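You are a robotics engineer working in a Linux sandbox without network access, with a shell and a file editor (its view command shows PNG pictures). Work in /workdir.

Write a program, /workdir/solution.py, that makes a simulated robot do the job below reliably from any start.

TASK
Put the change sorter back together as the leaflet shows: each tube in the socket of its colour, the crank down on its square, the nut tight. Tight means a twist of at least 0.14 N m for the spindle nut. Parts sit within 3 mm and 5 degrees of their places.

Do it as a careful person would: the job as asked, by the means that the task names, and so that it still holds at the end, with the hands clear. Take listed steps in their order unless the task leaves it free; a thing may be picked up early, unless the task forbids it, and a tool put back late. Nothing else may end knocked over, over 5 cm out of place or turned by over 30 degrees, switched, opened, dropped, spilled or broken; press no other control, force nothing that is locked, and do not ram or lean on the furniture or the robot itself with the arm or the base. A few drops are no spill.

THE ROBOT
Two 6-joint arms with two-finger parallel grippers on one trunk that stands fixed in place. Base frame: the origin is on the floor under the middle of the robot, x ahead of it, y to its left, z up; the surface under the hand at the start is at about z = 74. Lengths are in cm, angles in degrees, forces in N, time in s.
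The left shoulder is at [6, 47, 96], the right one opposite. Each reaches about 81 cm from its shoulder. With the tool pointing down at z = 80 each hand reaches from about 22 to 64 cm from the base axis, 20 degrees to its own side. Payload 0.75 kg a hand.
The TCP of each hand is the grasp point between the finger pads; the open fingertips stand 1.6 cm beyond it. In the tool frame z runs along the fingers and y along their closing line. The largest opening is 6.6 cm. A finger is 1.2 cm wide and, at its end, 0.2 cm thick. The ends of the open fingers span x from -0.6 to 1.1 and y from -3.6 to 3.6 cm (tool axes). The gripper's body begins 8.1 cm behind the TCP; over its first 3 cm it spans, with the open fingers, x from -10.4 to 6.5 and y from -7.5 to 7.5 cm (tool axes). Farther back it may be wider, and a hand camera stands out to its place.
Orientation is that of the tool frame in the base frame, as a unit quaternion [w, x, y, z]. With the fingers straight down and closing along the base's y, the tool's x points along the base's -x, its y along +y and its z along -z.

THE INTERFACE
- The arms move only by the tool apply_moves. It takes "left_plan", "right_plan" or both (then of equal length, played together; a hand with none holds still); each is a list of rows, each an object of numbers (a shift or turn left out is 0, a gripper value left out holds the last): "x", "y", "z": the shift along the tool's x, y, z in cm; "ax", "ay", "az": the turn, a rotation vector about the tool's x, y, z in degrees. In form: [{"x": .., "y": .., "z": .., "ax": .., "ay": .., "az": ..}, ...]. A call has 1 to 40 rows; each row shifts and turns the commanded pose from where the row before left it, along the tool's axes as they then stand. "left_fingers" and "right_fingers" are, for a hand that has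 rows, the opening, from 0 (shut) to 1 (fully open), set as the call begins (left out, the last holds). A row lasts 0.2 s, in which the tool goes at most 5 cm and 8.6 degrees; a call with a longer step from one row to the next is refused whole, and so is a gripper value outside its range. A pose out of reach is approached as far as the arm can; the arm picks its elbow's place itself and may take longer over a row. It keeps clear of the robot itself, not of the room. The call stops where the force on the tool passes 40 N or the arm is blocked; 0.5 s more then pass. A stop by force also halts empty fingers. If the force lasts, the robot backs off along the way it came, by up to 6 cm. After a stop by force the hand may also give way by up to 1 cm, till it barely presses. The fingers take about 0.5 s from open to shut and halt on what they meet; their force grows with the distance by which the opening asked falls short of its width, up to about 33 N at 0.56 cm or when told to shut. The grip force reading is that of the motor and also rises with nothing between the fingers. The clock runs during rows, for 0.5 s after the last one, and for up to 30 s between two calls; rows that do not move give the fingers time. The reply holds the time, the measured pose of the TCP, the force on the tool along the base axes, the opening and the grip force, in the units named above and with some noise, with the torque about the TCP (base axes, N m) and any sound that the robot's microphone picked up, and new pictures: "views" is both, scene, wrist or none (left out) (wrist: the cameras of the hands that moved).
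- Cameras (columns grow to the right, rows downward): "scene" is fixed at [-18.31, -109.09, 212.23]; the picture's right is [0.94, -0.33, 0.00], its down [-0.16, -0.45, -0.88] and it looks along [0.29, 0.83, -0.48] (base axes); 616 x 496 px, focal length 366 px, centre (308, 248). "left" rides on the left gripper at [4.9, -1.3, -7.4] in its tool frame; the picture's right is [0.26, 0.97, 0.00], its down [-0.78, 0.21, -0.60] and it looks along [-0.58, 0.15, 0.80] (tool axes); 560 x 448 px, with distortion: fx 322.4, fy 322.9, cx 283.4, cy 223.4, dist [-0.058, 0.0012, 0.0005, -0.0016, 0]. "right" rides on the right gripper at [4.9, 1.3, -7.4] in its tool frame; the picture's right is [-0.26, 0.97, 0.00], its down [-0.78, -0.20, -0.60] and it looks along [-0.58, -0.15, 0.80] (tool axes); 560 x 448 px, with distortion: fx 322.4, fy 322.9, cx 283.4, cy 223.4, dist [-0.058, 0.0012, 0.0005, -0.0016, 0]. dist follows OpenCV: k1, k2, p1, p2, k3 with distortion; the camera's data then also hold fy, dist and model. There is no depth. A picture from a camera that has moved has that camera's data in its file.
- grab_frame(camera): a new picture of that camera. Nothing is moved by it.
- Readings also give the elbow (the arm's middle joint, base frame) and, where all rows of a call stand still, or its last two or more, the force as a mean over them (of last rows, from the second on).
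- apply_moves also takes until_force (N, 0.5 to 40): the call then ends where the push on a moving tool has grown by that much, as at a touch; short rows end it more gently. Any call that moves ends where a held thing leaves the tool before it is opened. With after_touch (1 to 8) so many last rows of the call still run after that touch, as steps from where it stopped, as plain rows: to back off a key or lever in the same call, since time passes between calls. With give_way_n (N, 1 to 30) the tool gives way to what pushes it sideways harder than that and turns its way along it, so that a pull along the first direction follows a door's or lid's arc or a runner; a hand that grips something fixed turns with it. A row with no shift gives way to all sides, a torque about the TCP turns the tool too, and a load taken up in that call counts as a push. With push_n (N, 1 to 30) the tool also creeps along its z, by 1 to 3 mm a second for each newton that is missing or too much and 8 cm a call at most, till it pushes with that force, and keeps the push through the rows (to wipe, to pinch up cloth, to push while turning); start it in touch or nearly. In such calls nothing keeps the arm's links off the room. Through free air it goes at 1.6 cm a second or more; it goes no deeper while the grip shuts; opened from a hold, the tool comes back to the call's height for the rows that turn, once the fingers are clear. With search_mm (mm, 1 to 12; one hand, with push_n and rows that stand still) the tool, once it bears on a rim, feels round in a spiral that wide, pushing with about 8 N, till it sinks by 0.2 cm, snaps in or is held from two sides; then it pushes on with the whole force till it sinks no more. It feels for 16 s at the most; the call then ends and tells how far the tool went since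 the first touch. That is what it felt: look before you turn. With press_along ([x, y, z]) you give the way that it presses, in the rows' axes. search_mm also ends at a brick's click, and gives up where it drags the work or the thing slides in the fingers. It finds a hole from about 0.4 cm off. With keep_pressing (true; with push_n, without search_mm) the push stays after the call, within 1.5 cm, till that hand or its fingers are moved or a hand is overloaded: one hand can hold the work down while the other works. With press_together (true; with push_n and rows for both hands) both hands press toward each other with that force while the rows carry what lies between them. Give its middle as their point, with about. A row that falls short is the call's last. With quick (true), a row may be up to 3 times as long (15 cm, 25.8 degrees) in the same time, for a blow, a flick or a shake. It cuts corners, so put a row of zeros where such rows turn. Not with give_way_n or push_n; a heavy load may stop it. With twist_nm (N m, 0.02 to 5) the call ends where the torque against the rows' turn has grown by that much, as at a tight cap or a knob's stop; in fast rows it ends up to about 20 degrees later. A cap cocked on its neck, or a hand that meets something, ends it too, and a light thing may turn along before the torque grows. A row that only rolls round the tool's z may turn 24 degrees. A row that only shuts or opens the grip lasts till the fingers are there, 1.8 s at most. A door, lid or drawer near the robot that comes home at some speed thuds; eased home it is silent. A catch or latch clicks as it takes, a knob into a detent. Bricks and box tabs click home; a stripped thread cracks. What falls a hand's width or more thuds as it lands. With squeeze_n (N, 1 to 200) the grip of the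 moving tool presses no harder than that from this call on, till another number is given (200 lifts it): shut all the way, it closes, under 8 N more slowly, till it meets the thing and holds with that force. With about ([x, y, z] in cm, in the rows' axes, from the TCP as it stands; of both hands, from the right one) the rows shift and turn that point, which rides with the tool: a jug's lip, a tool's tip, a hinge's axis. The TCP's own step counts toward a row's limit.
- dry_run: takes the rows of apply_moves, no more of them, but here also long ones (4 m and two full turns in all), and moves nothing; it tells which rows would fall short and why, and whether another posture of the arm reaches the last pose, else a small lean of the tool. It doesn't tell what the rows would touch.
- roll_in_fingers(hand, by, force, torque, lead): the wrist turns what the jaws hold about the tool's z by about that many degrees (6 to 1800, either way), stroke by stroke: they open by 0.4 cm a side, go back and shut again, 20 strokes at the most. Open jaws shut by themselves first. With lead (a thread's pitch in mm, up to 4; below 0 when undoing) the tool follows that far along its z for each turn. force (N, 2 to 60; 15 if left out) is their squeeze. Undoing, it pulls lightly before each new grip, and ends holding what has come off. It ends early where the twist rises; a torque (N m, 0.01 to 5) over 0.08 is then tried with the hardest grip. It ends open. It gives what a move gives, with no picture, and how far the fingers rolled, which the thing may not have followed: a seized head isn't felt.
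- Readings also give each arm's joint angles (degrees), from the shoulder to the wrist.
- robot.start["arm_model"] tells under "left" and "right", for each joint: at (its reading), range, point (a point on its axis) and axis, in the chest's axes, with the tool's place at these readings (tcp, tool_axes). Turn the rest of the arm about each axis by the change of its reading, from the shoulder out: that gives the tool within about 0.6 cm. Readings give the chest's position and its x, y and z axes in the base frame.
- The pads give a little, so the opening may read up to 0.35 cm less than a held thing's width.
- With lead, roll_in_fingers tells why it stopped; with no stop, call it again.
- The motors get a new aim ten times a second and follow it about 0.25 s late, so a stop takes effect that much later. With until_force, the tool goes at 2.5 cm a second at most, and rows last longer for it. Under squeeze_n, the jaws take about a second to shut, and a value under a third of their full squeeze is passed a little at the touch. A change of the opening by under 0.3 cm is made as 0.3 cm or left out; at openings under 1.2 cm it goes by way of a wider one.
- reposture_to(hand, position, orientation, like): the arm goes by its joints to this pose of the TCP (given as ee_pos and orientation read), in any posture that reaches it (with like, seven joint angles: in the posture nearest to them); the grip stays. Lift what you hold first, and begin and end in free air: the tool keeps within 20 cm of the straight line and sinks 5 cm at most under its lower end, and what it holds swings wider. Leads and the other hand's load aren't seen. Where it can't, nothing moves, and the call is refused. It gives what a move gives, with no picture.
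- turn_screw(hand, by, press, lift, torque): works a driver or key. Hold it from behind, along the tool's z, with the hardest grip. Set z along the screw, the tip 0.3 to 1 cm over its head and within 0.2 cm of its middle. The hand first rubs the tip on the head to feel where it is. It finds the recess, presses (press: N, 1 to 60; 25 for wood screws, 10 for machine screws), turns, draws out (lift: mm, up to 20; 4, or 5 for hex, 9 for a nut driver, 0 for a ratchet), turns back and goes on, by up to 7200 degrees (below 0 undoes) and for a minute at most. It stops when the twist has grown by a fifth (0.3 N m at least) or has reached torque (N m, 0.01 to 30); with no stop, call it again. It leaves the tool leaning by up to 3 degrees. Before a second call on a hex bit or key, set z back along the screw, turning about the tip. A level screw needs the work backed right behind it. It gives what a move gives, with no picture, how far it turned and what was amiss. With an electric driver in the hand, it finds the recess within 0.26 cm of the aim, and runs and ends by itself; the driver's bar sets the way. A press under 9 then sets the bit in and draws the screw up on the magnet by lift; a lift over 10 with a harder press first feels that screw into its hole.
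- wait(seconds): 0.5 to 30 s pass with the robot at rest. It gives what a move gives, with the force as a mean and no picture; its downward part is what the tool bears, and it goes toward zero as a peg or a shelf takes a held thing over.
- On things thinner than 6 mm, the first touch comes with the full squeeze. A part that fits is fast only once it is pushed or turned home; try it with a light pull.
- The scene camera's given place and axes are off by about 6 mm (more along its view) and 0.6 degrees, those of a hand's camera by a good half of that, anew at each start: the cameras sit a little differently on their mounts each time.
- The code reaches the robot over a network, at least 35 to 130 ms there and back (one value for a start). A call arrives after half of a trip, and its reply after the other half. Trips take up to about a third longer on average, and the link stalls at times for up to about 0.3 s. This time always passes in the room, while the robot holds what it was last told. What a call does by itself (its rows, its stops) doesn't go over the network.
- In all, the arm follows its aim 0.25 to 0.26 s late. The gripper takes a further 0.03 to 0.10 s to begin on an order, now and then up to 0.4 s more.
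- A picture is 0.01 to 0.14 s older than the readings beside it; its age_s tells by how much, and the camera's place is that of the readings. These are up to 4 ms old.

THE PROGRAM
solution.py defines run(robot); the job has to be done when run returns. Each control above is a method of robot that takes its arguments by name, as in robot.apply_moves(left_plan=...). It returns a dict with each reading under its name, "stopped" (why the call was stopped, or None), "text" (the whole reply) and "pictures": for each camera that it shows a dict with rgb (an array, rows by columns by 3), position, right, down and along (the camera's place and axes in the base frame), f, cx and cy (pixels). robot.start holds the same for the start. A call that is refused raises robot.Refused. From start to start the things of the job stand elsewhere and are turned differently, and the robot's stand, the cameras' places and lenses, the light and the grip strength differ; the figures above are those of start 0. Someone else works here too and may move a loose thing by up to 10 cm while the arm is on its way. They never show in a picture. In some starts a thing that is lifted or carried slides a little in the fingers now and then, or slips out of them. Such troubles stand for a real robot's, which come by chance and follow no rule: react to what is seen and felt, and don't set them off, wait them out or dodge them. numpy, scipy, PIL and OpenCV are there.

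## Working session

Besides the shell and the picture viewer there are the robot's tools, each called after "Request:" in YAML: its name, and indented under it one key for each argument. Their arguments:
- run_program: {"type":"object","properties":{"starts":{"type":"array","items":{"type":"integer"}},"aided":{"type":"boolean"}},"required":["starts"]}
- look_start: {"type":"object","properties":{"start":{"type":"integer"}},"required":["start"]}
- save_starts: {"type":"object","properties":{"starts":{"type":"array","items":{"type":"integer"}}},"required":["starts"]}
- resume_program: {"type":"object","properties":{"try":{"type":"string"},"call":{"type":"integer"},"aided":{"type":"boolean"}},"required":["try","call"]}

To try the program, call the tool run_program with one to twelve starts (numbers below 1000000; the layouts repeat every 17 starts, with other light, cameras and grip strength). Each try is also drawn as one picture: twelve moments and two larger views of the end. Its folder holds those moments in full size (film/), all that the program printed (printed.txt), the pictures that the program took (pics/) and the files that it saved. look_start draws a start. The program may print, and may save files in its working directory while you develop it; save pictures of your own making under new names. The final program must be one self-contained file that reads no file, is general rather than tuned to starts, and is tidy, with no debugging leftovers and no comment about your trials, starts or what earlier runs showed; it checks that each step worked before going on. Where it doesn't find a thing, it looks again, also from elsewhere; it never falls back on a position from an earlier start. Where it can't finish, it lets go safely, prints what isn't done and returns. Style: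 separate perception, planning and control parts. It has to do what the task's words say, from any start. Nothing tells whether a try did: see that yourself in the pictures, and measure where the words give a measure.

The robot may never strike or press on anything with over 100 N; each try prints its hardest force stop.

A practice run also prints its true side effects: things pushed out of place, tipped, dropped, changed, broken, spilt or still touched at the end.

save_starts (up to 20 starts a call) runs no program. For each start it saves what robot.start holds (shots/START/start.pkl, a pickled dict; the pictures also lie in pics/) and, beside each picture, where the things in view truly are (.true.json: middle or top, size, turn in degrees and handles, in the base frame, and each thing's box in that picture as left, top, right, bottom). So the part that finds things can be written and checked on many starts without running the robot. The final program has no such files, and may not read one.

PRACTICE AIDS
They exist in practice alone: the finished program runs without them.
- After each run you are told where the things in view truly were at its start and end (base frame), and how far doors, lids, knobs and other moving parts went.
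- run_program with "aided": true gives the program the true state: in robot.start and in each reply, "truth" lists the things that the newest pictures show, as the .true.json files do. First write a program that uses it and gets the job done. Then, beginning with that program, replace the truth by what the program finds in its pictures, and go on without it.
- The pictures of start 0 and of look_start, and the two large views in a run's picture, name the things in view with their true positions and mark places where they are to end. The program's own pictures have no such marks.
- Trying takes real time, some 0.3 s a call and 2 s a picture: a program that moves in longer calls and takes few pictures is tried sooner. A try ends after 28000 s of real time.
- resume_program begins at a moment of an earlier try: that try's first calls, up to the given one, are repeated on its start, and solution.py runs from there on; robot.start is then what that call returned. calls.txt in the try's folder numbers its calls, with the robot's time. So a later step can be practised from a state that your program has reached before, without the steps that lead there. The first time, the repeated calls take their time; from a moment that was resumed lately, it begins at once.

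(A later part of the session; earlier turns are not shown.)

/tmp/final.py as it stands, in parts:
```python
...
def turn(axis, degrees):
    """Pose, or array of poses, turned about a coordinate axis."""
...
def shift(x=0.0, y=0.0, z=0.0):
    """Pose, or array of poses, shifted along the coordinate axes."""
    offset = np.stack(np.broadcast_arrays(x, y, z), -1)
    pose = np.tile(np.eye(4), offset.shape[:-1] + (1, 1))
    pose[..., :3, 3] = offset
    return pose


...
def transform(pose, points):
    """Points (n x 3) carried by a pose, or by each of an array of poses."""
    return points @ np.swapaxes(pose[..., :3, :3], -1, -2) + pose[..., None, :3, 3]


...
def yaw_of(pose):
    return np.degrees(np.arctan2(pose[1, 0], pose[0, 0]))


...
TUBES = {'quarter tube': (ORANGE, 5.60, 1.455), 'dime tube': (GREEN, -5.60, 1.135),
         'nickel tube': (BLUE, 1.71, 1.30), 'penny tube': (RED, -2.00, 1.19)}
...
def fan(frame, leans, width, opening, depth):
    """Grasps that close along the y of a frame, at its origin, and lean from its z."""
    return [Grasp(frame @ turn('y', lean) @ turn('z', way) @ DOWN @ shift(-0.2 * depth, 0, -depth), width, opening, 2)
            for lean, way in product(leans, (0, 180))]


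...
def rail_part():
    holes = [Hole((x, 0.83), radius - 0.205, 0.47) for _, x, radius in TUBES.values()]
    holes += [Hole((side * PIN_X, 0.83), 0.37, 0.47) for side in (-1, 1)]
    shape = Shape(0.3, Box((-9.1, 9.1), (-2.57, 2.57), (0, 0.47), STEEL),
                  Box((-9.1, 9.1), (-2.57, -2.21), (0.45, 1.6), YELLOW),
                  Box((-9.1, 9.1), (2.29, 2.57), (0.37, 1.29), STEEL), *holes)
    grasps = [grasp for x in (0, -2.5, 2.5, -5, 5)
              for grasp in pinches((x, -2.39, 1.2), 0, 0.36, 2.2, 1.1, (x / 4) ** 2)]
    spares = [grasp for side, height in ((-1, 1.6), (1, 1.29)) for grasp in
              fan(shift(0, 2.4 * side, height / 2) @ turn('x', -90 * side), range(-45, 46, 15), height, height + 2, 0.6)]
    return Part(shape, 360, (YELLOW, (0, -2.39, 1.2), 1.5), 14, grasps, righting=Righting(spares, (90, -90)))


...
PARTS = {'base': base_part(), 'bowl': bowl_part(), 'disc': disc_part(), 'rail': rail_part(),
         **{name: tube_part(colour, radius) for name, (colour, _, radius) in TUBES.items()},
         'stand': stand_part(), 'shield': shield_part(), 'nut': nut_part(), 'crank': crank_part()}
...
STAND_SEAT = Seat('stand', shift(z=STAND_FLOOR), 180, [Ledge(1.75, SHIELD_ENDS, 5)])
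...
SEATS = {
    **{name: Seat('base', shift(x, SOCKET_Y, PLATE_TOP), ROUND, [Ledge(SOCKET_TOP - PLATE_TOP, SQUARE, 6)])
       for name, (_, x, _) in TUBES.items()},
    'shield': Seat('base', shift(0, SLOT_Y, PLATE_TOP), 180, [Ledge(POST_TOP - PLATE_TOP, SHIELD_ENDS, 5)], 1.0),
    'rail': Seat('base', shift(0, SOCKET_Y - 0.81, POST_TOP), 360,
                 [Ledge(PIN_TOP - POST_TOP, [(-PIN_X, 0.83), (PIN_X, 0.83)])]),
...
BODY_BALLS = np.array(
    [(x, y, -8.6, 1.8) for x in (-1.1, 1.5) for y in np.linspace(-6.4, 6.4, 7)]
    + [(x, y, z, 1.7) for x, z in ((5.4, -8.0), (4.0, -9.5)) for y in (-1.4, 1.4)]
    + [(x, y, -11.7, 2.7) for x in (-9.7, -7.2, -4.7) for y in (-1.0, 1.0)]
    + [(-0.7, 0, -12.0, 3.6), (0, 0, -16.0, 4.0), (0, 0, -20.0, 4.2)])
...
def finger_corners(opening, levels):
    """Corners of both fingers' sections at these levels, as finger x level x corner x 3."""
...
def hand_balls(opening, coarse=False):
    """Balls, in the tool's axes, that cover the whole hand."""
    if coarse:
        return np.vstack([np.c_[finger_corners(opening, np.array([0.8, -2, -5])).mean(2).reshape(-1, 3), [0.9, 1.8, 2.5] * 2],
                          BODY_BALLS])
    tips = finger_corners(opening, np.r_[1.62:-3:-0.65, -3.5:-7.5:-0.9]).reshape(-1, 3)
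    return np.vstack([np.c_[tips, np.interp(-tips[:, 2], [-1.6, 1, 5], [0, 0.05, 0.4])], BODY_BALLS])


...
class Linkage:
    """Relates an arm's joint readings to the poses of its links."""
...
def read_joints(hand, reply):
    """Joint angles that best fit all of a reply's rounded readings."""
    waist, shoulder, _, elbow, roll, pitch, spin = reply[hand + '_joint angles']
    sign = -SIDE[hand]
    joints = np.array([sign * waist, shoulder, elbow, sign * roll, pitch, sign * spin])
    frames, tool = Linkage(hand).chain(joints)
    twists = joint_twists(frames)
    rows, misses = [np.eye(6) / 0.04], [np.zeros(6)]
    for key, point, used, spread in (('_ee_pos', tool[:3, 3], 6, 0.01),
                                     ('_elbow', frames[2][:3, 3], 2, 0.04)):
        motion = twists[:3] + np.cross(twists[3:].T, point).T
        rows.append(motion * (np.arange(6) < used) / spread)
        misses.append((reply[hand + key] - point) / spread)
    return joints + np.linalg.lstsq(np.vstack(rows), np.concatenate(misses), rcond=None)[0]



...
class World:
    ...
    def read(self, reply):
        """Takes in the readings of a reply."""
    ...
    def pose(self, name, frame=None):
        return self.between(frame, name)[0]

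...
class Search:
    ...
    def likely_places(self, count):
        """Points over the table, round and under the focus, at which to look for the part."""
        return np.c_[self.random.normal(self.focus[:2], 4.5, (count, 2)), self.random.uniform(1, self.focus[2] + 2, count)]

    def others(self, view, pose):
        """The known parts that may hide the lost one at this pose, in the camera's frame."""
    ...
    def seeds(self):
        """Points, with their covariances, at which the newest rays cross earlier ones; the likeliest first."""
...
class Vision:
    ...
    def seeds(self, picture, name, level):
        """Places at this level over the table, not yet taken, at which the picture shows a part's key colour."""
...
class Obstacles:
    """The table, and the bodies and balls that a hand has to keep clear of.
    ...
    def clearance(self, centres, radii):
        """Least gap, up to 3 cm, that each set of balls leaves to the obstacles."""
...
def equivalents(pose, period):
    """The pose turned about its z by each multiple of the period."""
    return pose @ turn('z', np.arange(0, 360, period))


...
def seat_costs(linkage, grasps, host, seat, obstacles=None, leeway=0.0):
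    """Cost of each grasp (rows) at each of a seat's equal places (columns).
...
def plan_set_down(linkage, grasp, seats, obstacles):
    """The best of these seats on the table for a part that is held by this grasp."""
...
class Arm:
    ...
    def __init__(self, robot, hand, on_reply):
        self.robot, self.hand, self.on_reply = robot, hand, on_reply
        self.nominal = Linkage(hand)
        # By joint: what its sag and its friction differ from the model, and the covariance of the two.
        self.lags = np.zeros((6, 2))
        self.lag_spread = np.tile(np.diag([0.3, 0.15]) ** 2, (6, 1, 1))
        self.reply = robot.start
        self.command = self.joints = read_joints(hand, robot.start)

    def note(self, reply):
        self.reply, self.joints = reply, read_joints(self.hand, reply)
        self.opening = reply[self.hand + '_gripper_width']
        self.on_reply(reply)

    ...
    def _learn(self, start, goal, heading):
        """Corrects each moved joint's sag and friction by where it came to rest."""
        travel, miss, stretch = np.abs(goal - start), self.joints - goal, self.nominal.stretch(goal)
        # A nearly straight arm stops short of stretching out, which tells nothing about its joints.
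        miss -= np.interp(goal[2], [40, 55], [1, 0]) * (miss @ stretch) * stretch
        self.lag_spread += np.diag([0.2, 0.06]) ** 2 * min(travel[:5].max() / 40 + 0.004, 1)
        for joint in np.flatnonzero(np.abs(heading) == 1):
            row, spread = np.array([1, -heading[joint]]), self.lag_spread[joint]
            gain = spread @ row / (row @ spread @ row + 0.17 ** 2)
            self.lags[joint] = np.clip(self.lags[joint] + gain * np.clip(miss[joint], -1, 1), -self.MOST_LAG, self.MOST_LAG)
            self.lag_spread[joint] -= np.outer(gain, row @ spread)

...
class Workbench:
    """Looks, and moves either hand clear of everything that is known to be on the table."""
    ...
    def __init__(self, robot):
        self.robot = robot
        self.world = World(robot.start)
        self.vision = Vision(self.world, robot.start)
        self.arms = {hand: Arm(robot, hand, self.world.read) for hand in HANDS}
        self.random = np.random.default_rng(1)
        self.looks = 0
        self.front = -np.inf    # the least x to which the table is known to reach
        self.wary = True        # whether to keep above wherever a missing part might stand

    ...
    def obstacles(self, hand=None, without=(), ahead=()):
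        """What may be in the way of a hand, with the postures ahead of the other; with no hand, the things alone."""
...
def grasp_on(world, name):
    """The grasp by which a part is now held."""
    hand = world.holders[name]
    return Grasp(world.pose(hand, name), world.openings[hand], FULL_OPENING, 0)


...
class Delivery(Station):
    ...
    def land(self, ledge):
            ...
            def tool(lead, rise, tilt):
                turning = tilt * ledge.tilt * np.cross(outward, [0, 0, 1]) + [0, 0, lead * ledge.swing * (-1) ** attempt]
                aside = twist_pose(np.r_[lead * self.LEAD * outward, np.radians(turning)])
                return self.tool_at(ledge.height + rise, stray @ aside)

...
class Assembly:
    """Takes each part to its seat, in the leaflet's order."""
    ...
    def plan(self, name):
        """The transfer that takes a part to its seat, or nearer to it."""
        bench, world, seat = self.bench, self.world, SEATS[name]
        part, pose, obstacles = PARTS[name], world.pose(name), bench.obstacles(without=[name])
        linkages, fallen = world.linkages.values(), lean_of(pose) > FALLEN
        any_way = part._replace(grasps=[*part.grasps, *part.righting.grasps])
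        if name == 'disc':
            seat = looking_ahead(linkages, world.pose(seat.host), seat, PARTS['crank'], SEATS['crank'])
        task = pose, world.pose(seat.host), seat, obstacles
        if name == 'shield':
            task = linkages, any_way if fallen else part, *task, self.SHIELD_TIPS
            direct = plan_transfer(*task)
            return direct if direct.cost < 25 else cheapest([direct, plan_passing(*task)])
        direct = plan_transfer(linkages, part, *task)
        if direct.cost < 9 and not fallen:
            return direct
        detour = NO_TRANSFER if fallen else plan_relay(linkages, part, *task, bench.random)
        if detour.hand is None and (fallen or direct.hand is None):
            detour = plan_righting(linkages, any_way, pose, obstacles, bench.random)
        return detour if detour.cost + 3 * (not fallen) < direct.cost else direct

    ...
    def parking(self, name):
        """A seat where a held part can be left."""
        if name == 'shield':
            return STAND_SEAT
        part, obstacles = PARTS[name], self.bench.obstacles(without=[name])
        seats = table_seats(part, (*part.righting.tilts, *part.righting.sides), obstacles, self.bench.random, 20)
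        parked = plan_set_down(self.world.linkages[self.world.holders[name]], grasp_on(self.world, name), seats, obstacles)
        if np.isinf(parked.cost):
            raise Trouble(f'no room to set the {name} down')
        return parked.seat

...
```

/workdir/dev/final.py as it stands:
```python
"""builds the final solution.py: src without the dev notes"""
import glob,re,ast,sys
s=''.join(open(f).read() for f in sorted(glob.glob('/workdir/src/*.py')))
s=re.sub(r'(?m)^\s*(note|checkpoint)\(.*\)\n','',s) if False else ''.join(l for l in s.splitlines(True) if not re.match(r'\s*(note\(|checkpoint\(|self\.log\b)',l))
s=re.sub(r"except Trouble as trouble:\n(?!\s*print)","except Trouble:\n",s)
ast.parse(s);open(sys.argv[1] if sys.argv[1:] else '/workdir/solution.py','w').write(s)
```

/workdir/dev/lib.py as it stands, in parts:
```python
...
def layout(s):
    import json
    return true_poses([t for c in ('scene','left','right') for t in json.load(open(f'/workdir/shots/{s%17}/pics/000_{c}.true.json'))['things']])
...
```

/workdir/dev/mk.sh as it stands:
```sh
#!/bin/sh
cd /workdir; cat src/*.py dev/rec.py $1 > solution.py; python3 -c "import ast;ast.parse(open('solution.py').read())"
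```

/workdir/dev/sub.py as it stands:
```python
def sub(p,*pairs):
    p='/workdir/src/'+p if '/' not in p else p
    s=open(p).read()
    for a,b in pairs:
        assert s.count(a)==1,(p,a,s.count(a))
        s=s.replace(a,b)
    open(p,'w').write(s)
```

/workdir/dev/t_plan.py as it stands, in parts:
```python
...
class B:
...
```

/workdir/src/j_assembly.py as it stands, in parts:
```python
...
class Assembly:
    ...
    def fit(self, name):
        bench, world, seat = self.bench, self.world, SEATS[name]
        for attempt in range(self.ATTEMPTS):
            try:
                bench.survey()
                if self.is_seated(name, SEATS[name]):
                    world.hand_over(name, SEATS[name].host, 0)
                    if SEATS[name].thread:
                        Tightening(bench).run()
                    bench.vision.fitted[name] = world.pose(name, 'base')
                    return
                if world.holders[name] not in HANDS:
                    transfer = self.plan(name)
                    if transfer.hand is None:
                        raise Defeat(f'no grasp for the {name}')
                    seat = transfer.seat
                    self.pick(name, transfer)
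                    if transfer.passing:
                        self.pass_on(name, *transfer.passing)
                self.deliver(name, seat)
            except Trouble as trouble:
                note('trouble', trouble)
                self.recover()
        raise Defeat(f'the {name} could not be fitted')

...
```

```bash
cd /workdir; cat dev/lib.py; cd dev; python3 - <<'E'
from lib import *
for s in range(17):
    W=layout(s)
    print(s,' '.join('%s(%.0f,%.0f,%.0f)'%(n[:4],*T[:2,3],yaw_of(T)) for n,T in W.items() if n!='shield'))
E
```

```text
"""dev: loads the src modules into one namespace"""
import os;os.environ['OMP_NUM_THREADS']=os.environ['OPENBLAS_NUM_THREADS']='1'
import glob,sys,time,pickle
sys.path.insert(0,'/workdir/dev')
for _f in sorted(glob.glob('/workdir/src/*.py')): exec(compile(open(_f).read(),_f,'exec'))
np.set_printoptions(precision=2,suppress=True,linewidth=200)
TRUE={'change sorter base':'base','front shield':'shield','coin rail':'rail','hopper bowl':'bowl','pocket disc':'disc','hand crank':'crank','spindle nut':'nut','shield stand':'stand'}
def true_poses(things):
    out={}
    for t in things:
        n=TRUE.get(t['name'],t['name']);T=shift(*t['centre'][:2],t['foot_top_z'][0])@turn('z',t['yaw'])
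        out[n]=T@{'bowl':shift(y=0.45),'crank':shift(x=-0.88)}.get(n,shift())
    if 'shield' in out and 'stand' not in out: out['stand']=out['shield']@shift(z=-.4)
    return out
def layout(s):
    import json
    return true_poses([t for c in ('scene','left','right') for t in json.load(open(f'/workdir/shots/{s%17}/pics/000_{c}.true.json'))['things']])
def records(run):
    d=run if os.path.isdir(str(run)) else glob.glob('/workdir/runs/%s*'%run)[0]
    out=[]
    with open(d+'/rec.pkl','rb') as f:
        while True:
            try: x=pickle.load(f)
            except (EOFError,pickle.UnpicklingError): break
            if x[0]!='note' and x[2].get('pictures'):
                for v in x[2]['pictures'].values(): v['rgb']=cv2.imdecode(v['rgb'],1)
            out.append(x)
    return out
def montage(ims,cols,path='/workdir/v/a.png',scale=1,labels=None):
    ims=[cv2.resize(i,None,fx=scale,fy=scale,interpolation=cv2.INTER_AREA if scale<1 else cv2.INTER_CUBIC) for i in ims]
    h=max(i.shape[0] for i in ims);w=max(i.shape[1] for i in ims);out=np.zeros((h*-(-len(ims)//cols),w*cols,3),np.uint8)
    for k,i in enumerate(ims):
        y,x=k//cols*h,k%cols*w;out[y:y+i.shape[0],x:x+i.shape[1]]=i[:,:,::-1]
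        cv2.putText(out,str(k if labels is None else labels[k]),(x+2,y+14),0,0.5,(0,255,255),1)
    cv2.imwrite(path,out)
def views(run):
    """(hand, reply) of each wrist picture"""
    return [(h,x[2]) for x in records(run) if x[0]!='note' and x[2].get('pictures') for h in x[2]['pictures'] if h!='scene']
def overlay(pic,items,scale=2):
    im=np.clip(pic.image*135,0,255).astype(np.uint8);im=cv2.resize(im,None,fx=scale,fy=scale,interpolation=cv2.INTER_CUBIC)
    for k,(sh,T) in enumerate(items):
        t=trace(sh,T,pic,[x for j,x in enumerate(items) if j!=k])
        for p,w in zip(t.pixels,t.weights): cv2.circle(im,tuple(np.round(((p+0.5)*scale-0.5)*16).astype(int)),10,(255,255,0) if w>.5 else (255,0,255),-1,cv2.LINE_AA,4)
    return im
def overlay_world(world,pic,scale=2): return overlay(pic,[(PARTS[n].shape,world.pose(n,pic.hand+' camera')) for n in world.parts()],scale)
def plot(series,w=560,h=300,title=''):
    """series: list of (x,y,colour)"""
    X=np.concatenate([s[0] for s in series]);Y=np.concatenate([s[1] for s in series]);im=np.full((h,w,3),255,np.uint8)
    x0,x1,y0,y1=X.min(),X.max()+1e-9,Y.min(),Y.max()+1e-9
    for x,y,c in series:
        P=np.c_[(np.array(x)-x0)/(x1-x0)*(w-20)+10,h-10-(np.array(y)-y0)/(y1-y0)*(h-30)].astype(np.int32)
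        cv2.polylines(im,[P],False,c,1)
        for p in P: cv2.circle(im,tuple(map(int,p)),2,c,-1)
    cv2.putText(im,'%s x %.2f..%.2f y %.2f..%.2f'%(title,x0,x1,y0,y1),(30,14),0,.45,(0,0,0),1);return im
def load_job(run,n=None):
    """job as it was after the look at call n (or the last), and that look's pictures"""
    R=records(run);G={'Workbench':type('W',(),{'look':0}),'np':np}
    looks=[(i,x[2]) for i,x in enumerate(R) if x[0]=='note' and x[1]=='look' and (n is None or x[2]['n']<=n)];i,L=looks[-1]
    src=open('/workdir/dev/rec.py').read();src=src[src.index('def _restore'):src.index('def checkpoint')];exec(src,globals())
    reply=[x for x in R[:i] if x[0]=='apply_moves'][-1][2]
    class Rb: start=reply
    j=_restore(Rb,L['state']);pics=[j.bench.vision.develop(h,reply['pictures'][h]) for h in HANDS if h in reply['pictures']];j.bench.pictures=pics
    return j,pics
def note(*a): print(*[np.r_[x[:3],np.degrees(x[3:])] if isinstance(x,np.ndarray) and x.shape==(6,) else x for x in a])
def checkpoint(*a): pass
0 base(37,13,97) dime(38,54,-87) penn(38,27,-52) nick(30,29,161) quar(66,27,159) rail(39,41,-86) bowl(57,-4,-29) disc(47,-20,18) cran(34,-29,143) nut(38,-10,-20) leaf(77,-5,-94) stan(57,43,-85)
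1 base(54,-0,-6) dime(38,35,16) penn(47,42,174) nick(51,20,-97) quar(34,3,-138) rail(36,16,-180) bowl(53,-23,-163) disc(52,-45,21) cran(31,-17,-24) nut(41,-15,109) stan(69,21,-74)
2 base(40,-5,-173) dime(31,28,-133) penn(49,8,119) nick(21,17,-89) quar(38,10,-168) rail(40,32,92) bowl(50,-25,-86) disc(34,-40,-114) cran(26,-22,-13) nut(58,-40,-163) stan(53,23,-108)
3 base(52,6,-96) dime(39,19,33) penn(34,28,148) nick(29,38,-18) quar(33,4,-27) rail(47,34,89) bowl(49,-19,-143) disc(55,-35,17) cran(31,15,111) nut(36,-23,-17) stan(59,30,-99)
4 base(46,1,-173) dime(36,36,-144) penn(30,-3,-97) nick(36,31,151) quar(34,15,10) rail(44,26,80) bowl(52,-23,-51) disc(46,-44,15) cran(32,-25,-116) nut(57,-41,-107) stan(59,29,-61)
5 base(47,-5,-90) dime(42,8,-76) penn(33,-7,59) nick(30,0,13) quar(45,42,-72) rail(36,17,-83) bowl(57,-27,56) disc(59,-46,177) cran(31,-22,55) nut(42,-31,-11) stan(46,19,-110)
6 base(57,0,-90) dime(43,-10,-178) penn(50,38,105) nick(80,31,90) quar(44,8,69) rail(46,24,-47) bowl(57,-21,-86) disc(48,-40,-18) cran(43,-30,169) nut(39,-5,161) stan(62,25,-102)
7 base(46,2,-86) dime(30,31,167) penn(51,30,-18) nick(32,22,-146) quar(51,44,-39) rail(42,25,-94) bowl(41,-21,121) disc(60,-34,85) cran(36,-36,-76) nut(29,-6,80) stan(62,27,-64)
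8 base(57,-4,-112) dime(42,19,-168) penn(50,37,16) nick(33,23,123) quar(61,26,-97) rail(37,2,-72) bowl(59,-38,150) disc(38,-36,-169) cran(35,-18,97) nut(40,-26,-167) stan(68,18,-95)
9 base(49,2,-45) dime(62,19,-48) penn(31,13,-175) nick(28,18,-120) quar(29,6,-121) rail(43,25,126) bowl(53,-21,-103) disc(52,-46,33) cran(40,-24,-86) nut(50,-32,-156) stan(55,28,-90)
10 base(50,-0,-86) dime(36,6,157) penn(41,-16,82) nick(37,11,72) quar(36,23,106) rail(45,22,84) bowl(53,-21,-76) disc(56,-36,-63) cran(40,-38,79) nut(33,-12,-180) stan(54,21,-84)
11 base(54,3,-105) dime(38,28,53) penn(36,4,-118) nick(40,21,72) quar(43,33,-23) rail(50,25,-93) bowl(52,-24,-8) disc(58,-43,4) cran(36,-14,17) nut(48,-36,126) stan(72,24,-110)
12 base(55,12,-112) dime(34,40,34) penn(36,26,-10) nick(35,31,-52) quar(38,15,-177) rail(46,40,-115) bowl(51,-15,-81) disc(50,-30,-46) cran(39,-13,101) nut(45,-4,-94) stan(66,37,-115)
13 base(45,5,-84) dime(49,19,114) penn(38,32,-122) nick(33,33,17) quar(59,6,-90) rail(47,32,-98) bowl(52,-20,89) disc(37,-37,68) cran(31,17,102) nut(41,-15,87) stan(57,30,-103)
14 base(55,-3,-95) dime(53,44,-83) penn(36,40,107) nick(39,9,-42) quar(32,13,-52) rail(46,25,-69) bowl(47,-24,-38) disc(60,-41,-95) cran(43,-42,-43) nut(38,-7,-63) stan(63,18,-97)
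15 base(51,4,-86) dime(29,33,101) penn(30,28,-73) nick(34,43,43) quar(52,32,154) rail(44,30,-87) bowl(60,-15,75) disc(40,-15,-26) cran(30,4,-89) nut(38,-36,-60) stan(61,33,-80)
16 base(52,4,173) dime(60,21,7) penn(53,22,-159) nick(35,18,-147) quar(31,11,56) rail(40,38,-83) bowl(55,-14,-102) disc(61,-36,93) cran(36,-20,-51) nut(48,-30,129) stan(51,35,-108)
```

```bash
cd /workdir; cp -r src src_old7; cd dev; python3 - <<'E'
from sub import sub
sub('b_parts.py',("""    spares = [grasp for side, height in ((-1, 1.6), (1, 1.29)) for grasp in
              fan(shift(0, 2.4 * side, height / 2) @ turn('x', -90 * side), range(-45, 46, 15), height, height + 2, 0.6)]
""","""    spares = []
    for side, height in ((-1, 1.6), (1, 1.29)):
        wall = shift(0, 2.4 * side, height / 2) @ turn('x', -90 * side)
        spares += fan(wall, range(-45, 46, 15), height, height + 2, 0.6)
"""))
sub('c_robot.py',("""        return np.vstack([np.c_[finger_corners(opening, np.array([0.8, -2, -5])).mean(2).reshape(-1, 3), [0.9, 1.8, 2.5] * 2],
                          BODY_BALLS])
""","""        middles = finger_corners(opening, np.array([0.8, -2, -5])).mean(2).reshape(-1, 3)
        return np.vstack([np.c_[middles, [0.9, 1.8, 2.5] * 2], BODY_BALLS])
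"""),("""np.concatenate(misses), rcond=None)[0]

""","""np.concatenate(misses), rcond=None)[0]
"""))
sub('d_world.py',("""        return np.c_[self.random.normal(self.focus[:2], 4.5, (count, 2)), self.random.uniform(1, self.focus[2] + 2, count)]
""","""        return np.c_[self.random.normal(self.focus[:2], 4.5, (count, 2)),
                     self.random.uniform(1, self.focus[2] + 2, count)]
"""))
sub('f_control.py',("""            self.lags[joint] = np.clip(self.lags[joint] + gain * np.clip(miss[joint], -1, 1), -self.MOST_LAG, self.MOST_LAG)
""","""            lags = self.lags[joint] + gain * np.clip(miss[joint], -1, 1)
            self.lags[joint] = np.clip(lags, -self.MOST_LAG, self.MOST_LAG)
"""),("""        self.reply = robot.start
""","""        self.reply, self.opening = robot.start, robot.start[hand + '_gripper_width']
"""))
sub('h_delivery.py',("""                turning = tilt * ledge.tilt * np.cross(outward, [0, 0, 1]) + [0, 0, lead * ledge.swing * (-1) ** attempt]
""","""                swing = lead * ledge.swing * (-1) ** attempt
                turning = tilt * ledge.tilt * np.cross(outward, [0, 0, 1]) + [0, 0, swing]
"""))
sub('g_workbench.py',("""        self.looks = 0
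""","""        self.looks, self.pictures = 0, []
"""))
sub('j_assembly.py',("""        parked = plan_set_down(self.world.linkages[self.world.holders[name]], grasp_on(self.world, name), seats, obstacles)
""","""        linkage = self.world.linkages[self.world.holders[name]]
        parked = plan_set_down(linkage, grasp_on(self.world, name), seats, obstacles)
"""),("""        bench, world, seat = self.bench, self.world, SEATS[name]
        for attempt in range(self.ATTEMPTS):
""","""        \"\"\"Works on a part, from wherever it is found to be, until it is seen in its seat.\"\"\"
        bench, world, seat = self.bench, self.world, SEATS[name]
        for _ in range(self.ATTEMPTS):
"""),("""                note('trouble', trouble)
""","""                print(f'While fitting the {name}: {trouble}.')
                note('trouble', trouble)
"""))
E
cd ..; python3 dev/final.py /tmp/final.py; awk 'length>120{print FNR": "$0}' /tmp/final.py; grep -n "^# ====" -B3 /tmp/final.py | grep -v "^[0-9]*[:-]# " | head -80; grep -n "except" -A1 /tmp/final.py
```

```text
11-from scipy.spatial.transform import Rotation
12-
13-
--
222-        return nearest
223-
224-
--
423-    'nut': Seat('base', shift(*SPINDLE, THREAD_TOP), 5, [Ledge(SPINDLE_TOP - THREAD_TOP)], thread=THREAD_LENGTH),
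424-}
425-
--
590-    return joints + np.linalg.lstsq(np.vstack(rows), np.concatenate(misses), rcond=None)[0]
591-
592-
--
834-        return np.zeros(len(points), bool)
835-
836-
--
1332-            self.misses[name] = 0 if any(verdict) else self.misses[name] + verdict.count(False)
1333-        return {name for name, verdict in verdicts.items() if any(verdict)}
1334-
--
1655-    return [angles[i] for i in sorted(scores, key=scores.get, reverse=True)[:6]]
1656-
1657-
--
1775-        return self.reply[self.hand + '_wrist_torque'][2]
1776-
1777-
--
1963-        raise Defeat('not found: ' + ', '.join(self.missing()))
1964-
1965-
--
2159-        self.bench.glide(self.hand, shift(z=rise) @ self.world.pose(self.hand), 0.6, learn=False)
2160-
2161-
--
2342-            raise Trouble('the nut is not tight')
2343-
2344-
1724:        except self.robot.Refused:
1725-            self.command = self.joints
--
1744:            except self.robot.Refused as refusal:
1745-                stop = refusal
--
2268:        except Trouble:
2269-            return False
--
2463:        except Trouble:
2464-            if self.grips(delivery.hand, name):
--
2532:            except Trouble as trouble:
2533-                print(f'While fitting the {name}: {trouble}.')
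--
2544:            except Trouble as trouble:
2545-                print(f'While centring the crank: {trouble}.')
--
2559:            except Trouble as trouble:
2560-                print(f'While clearing the hands: {trouble}.')
--
2573:        except (Trouble, Defeat) as reason:
2574-            print(f'Stopped: {reason}.')
```

```bash
cd /workdir; python3 - <<'E'
p='dev/final.py';s=open(p).read()
s=s.replace("ast.parse(s)","s=re.sub(r'\\n\\n+(# =+\\n# )',r'\\n\\n\\n\\1',s)\nast.parse(s)")
open(p,'w').write(s)
E
python3 dev/final.py /tmp/final.py; grep -n "^# ====" -B3 /tmp/final.py | grep -v "^[0-9]*[:-]# " | sed -n 5,14p
cat > dev/t_syn.py <<'E'
from t_plan import *
# usage: t_syn.py seeds... : the planner on made-up layouts, mixed from the known ones
L=[layout(s) for s in range(17)]
def make(seed):
    rng=np.random.default_rng(seed);W={}
    for n in ['base','stand','rail','bowl','disc','crank','nut',*TUBES]:
        for k in range(3000):
            T=L[rng.integers(17)][n];yaw=yaw_of(T)+rng.uniform(-15,15)
            if n not in('base','stand','rail') or (n!='stand' and rng.random()<.3): yaw=rng.uniform(0,360)
            T=shift(*(T[:2,3]+rng.uniform(-3,3,2)),74)@turn('z',yaw);P=transform(T,PARTS[n].shape.samples)
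            bodies=[(PARTS[m].shape,U) for m,U in W.items()]+[(Workbench.LEAFLET,shift(z=74))]
            if P[:,0].min()>20 and Obstacles(0,bodies).clearance(P*[1,1,0]+[0,0,74.4],0)>2.5: W[n]=T;break
        else: return make(seed+100000)
    W['shield']=W['stand']@STAND_SEAT.pose
    return W
if __name__=='__main__':
  for s in map(int,sys.argv[1:]):
    W=make(s);b=B();b.world.W=W;b.front=min(transform(T,PARTS[n].shape.samples)[:,0].min() for n,T in W.items());job=Assembly(b)
    line='%2d (%.0f %.0f %.0f) f%.0f '%(s,*W['base'][:2,3],yaw_of(W['base']),b.front);t0=time.time()
    for n,seat in SEATS.items():
        tag=''
        for k in range(4):
            p=job.plan(n)
            if p.hand is None or p.seat.host!='table': break
            tag+='R%s(%.0f,%.0f) '%(p.hand[0],*p.seat.pose[:2,3]);W[n]=shift(z=74)@p.seat.pose
        was=W[n]
        tg=equivalents(W[seat.host]@seat.pose,seat.turns);W[n]=tg[0 if p.hand is None or p.passing or p.seat.host=='table' else seat_costs(Linkage(p.hand),[p.grasp],W[seat.host],p.seat,b.obstacles([n]))[0].argmin()]
        if p.hand is None or p.seat.host=='table': line+='| %s(%.0f,%.0f,%.0f) %sNONE!!! '%(n[:3],*was[:2,3],yaw_of(was),tag);continue
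        line+='| %s %s%s%s %.0f '%(n[:3],tag,p.hand[0],'P' if p.passing else '',p.cost)
    print(line,'%.0fs'%(time.time()-t0),flush=True)
E
sh dev/mk.sh dev/e22.py; cd dev; timeout 500 python3 t_syn.py 0 1 2 3 4 5
```

```text
222-        return nearest
223-
224-
--
424-}
425-
426-
--
591-    return joints + np.linalg.lstsq(np.vstack(rows), np.concatenate(misses), rcond=None)[0]
592-
 0 (57 -1 6) f27 | qua r 7 | dim Rl(30,-6) r 3 | nic Rl(30,2) r 4 | pen r 6 | shi lP 8 | rai Rl(30,4) r 3 | bow r 4 | dis r 5 | cra r 7 | nut r 25  82s
 1 (55 -5 -18) f30 | qua r 6 | dim Rl(33,-6) r 2 | nic Rl(33,8) r 3 | pen Rl(35,-4) r 4 | shi lP 7 | rai Rl(33,0) r 2 | bow r 3 | dis r 4 | cra Rr(39,-26) r 5 | nut r 18  114s
 2 (52 -2 -101) f25 | qua r 1 | dim l 3 | nic l 3 | pen l 5 | shi l 4 | rai l 3 | bow r 6 | dis r 3 | cra l 6 | nut r 17  36s
 3 (46 2 -92) f29 | qua r 2 | dim l 2 | nic l 3 | pen l 4 | shi l 4 | rai l 1 | bow r 3 | dis r 3 | cra r 4 | nut r 17  41s
 4 (52 13 -112) f22 | qua l 2 | dim l 1 | nic l 3 | pen l 4 | shi l 2 | rai l 1 | bow Rr(29,8) l 2 | dis Rr(33,-4) l 2 | cra Rr(31,0) l 3 | nut l 13  84s
 5 (52 0 -96) f21 | qua r 3 | dim l 2 | nic l 3 | pen l 5 | shi l 3 | rai l 2 | bow r 8 | dis r 4 | cra r 5 | nut r 21  32s
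```

```bash
cd /workdir/dev; nohup nice -n 19 python3 t_syn.py $(seq 6 90) > /workdir/v/syn.txt 2>&1 &
echo started
```

```text
started
```

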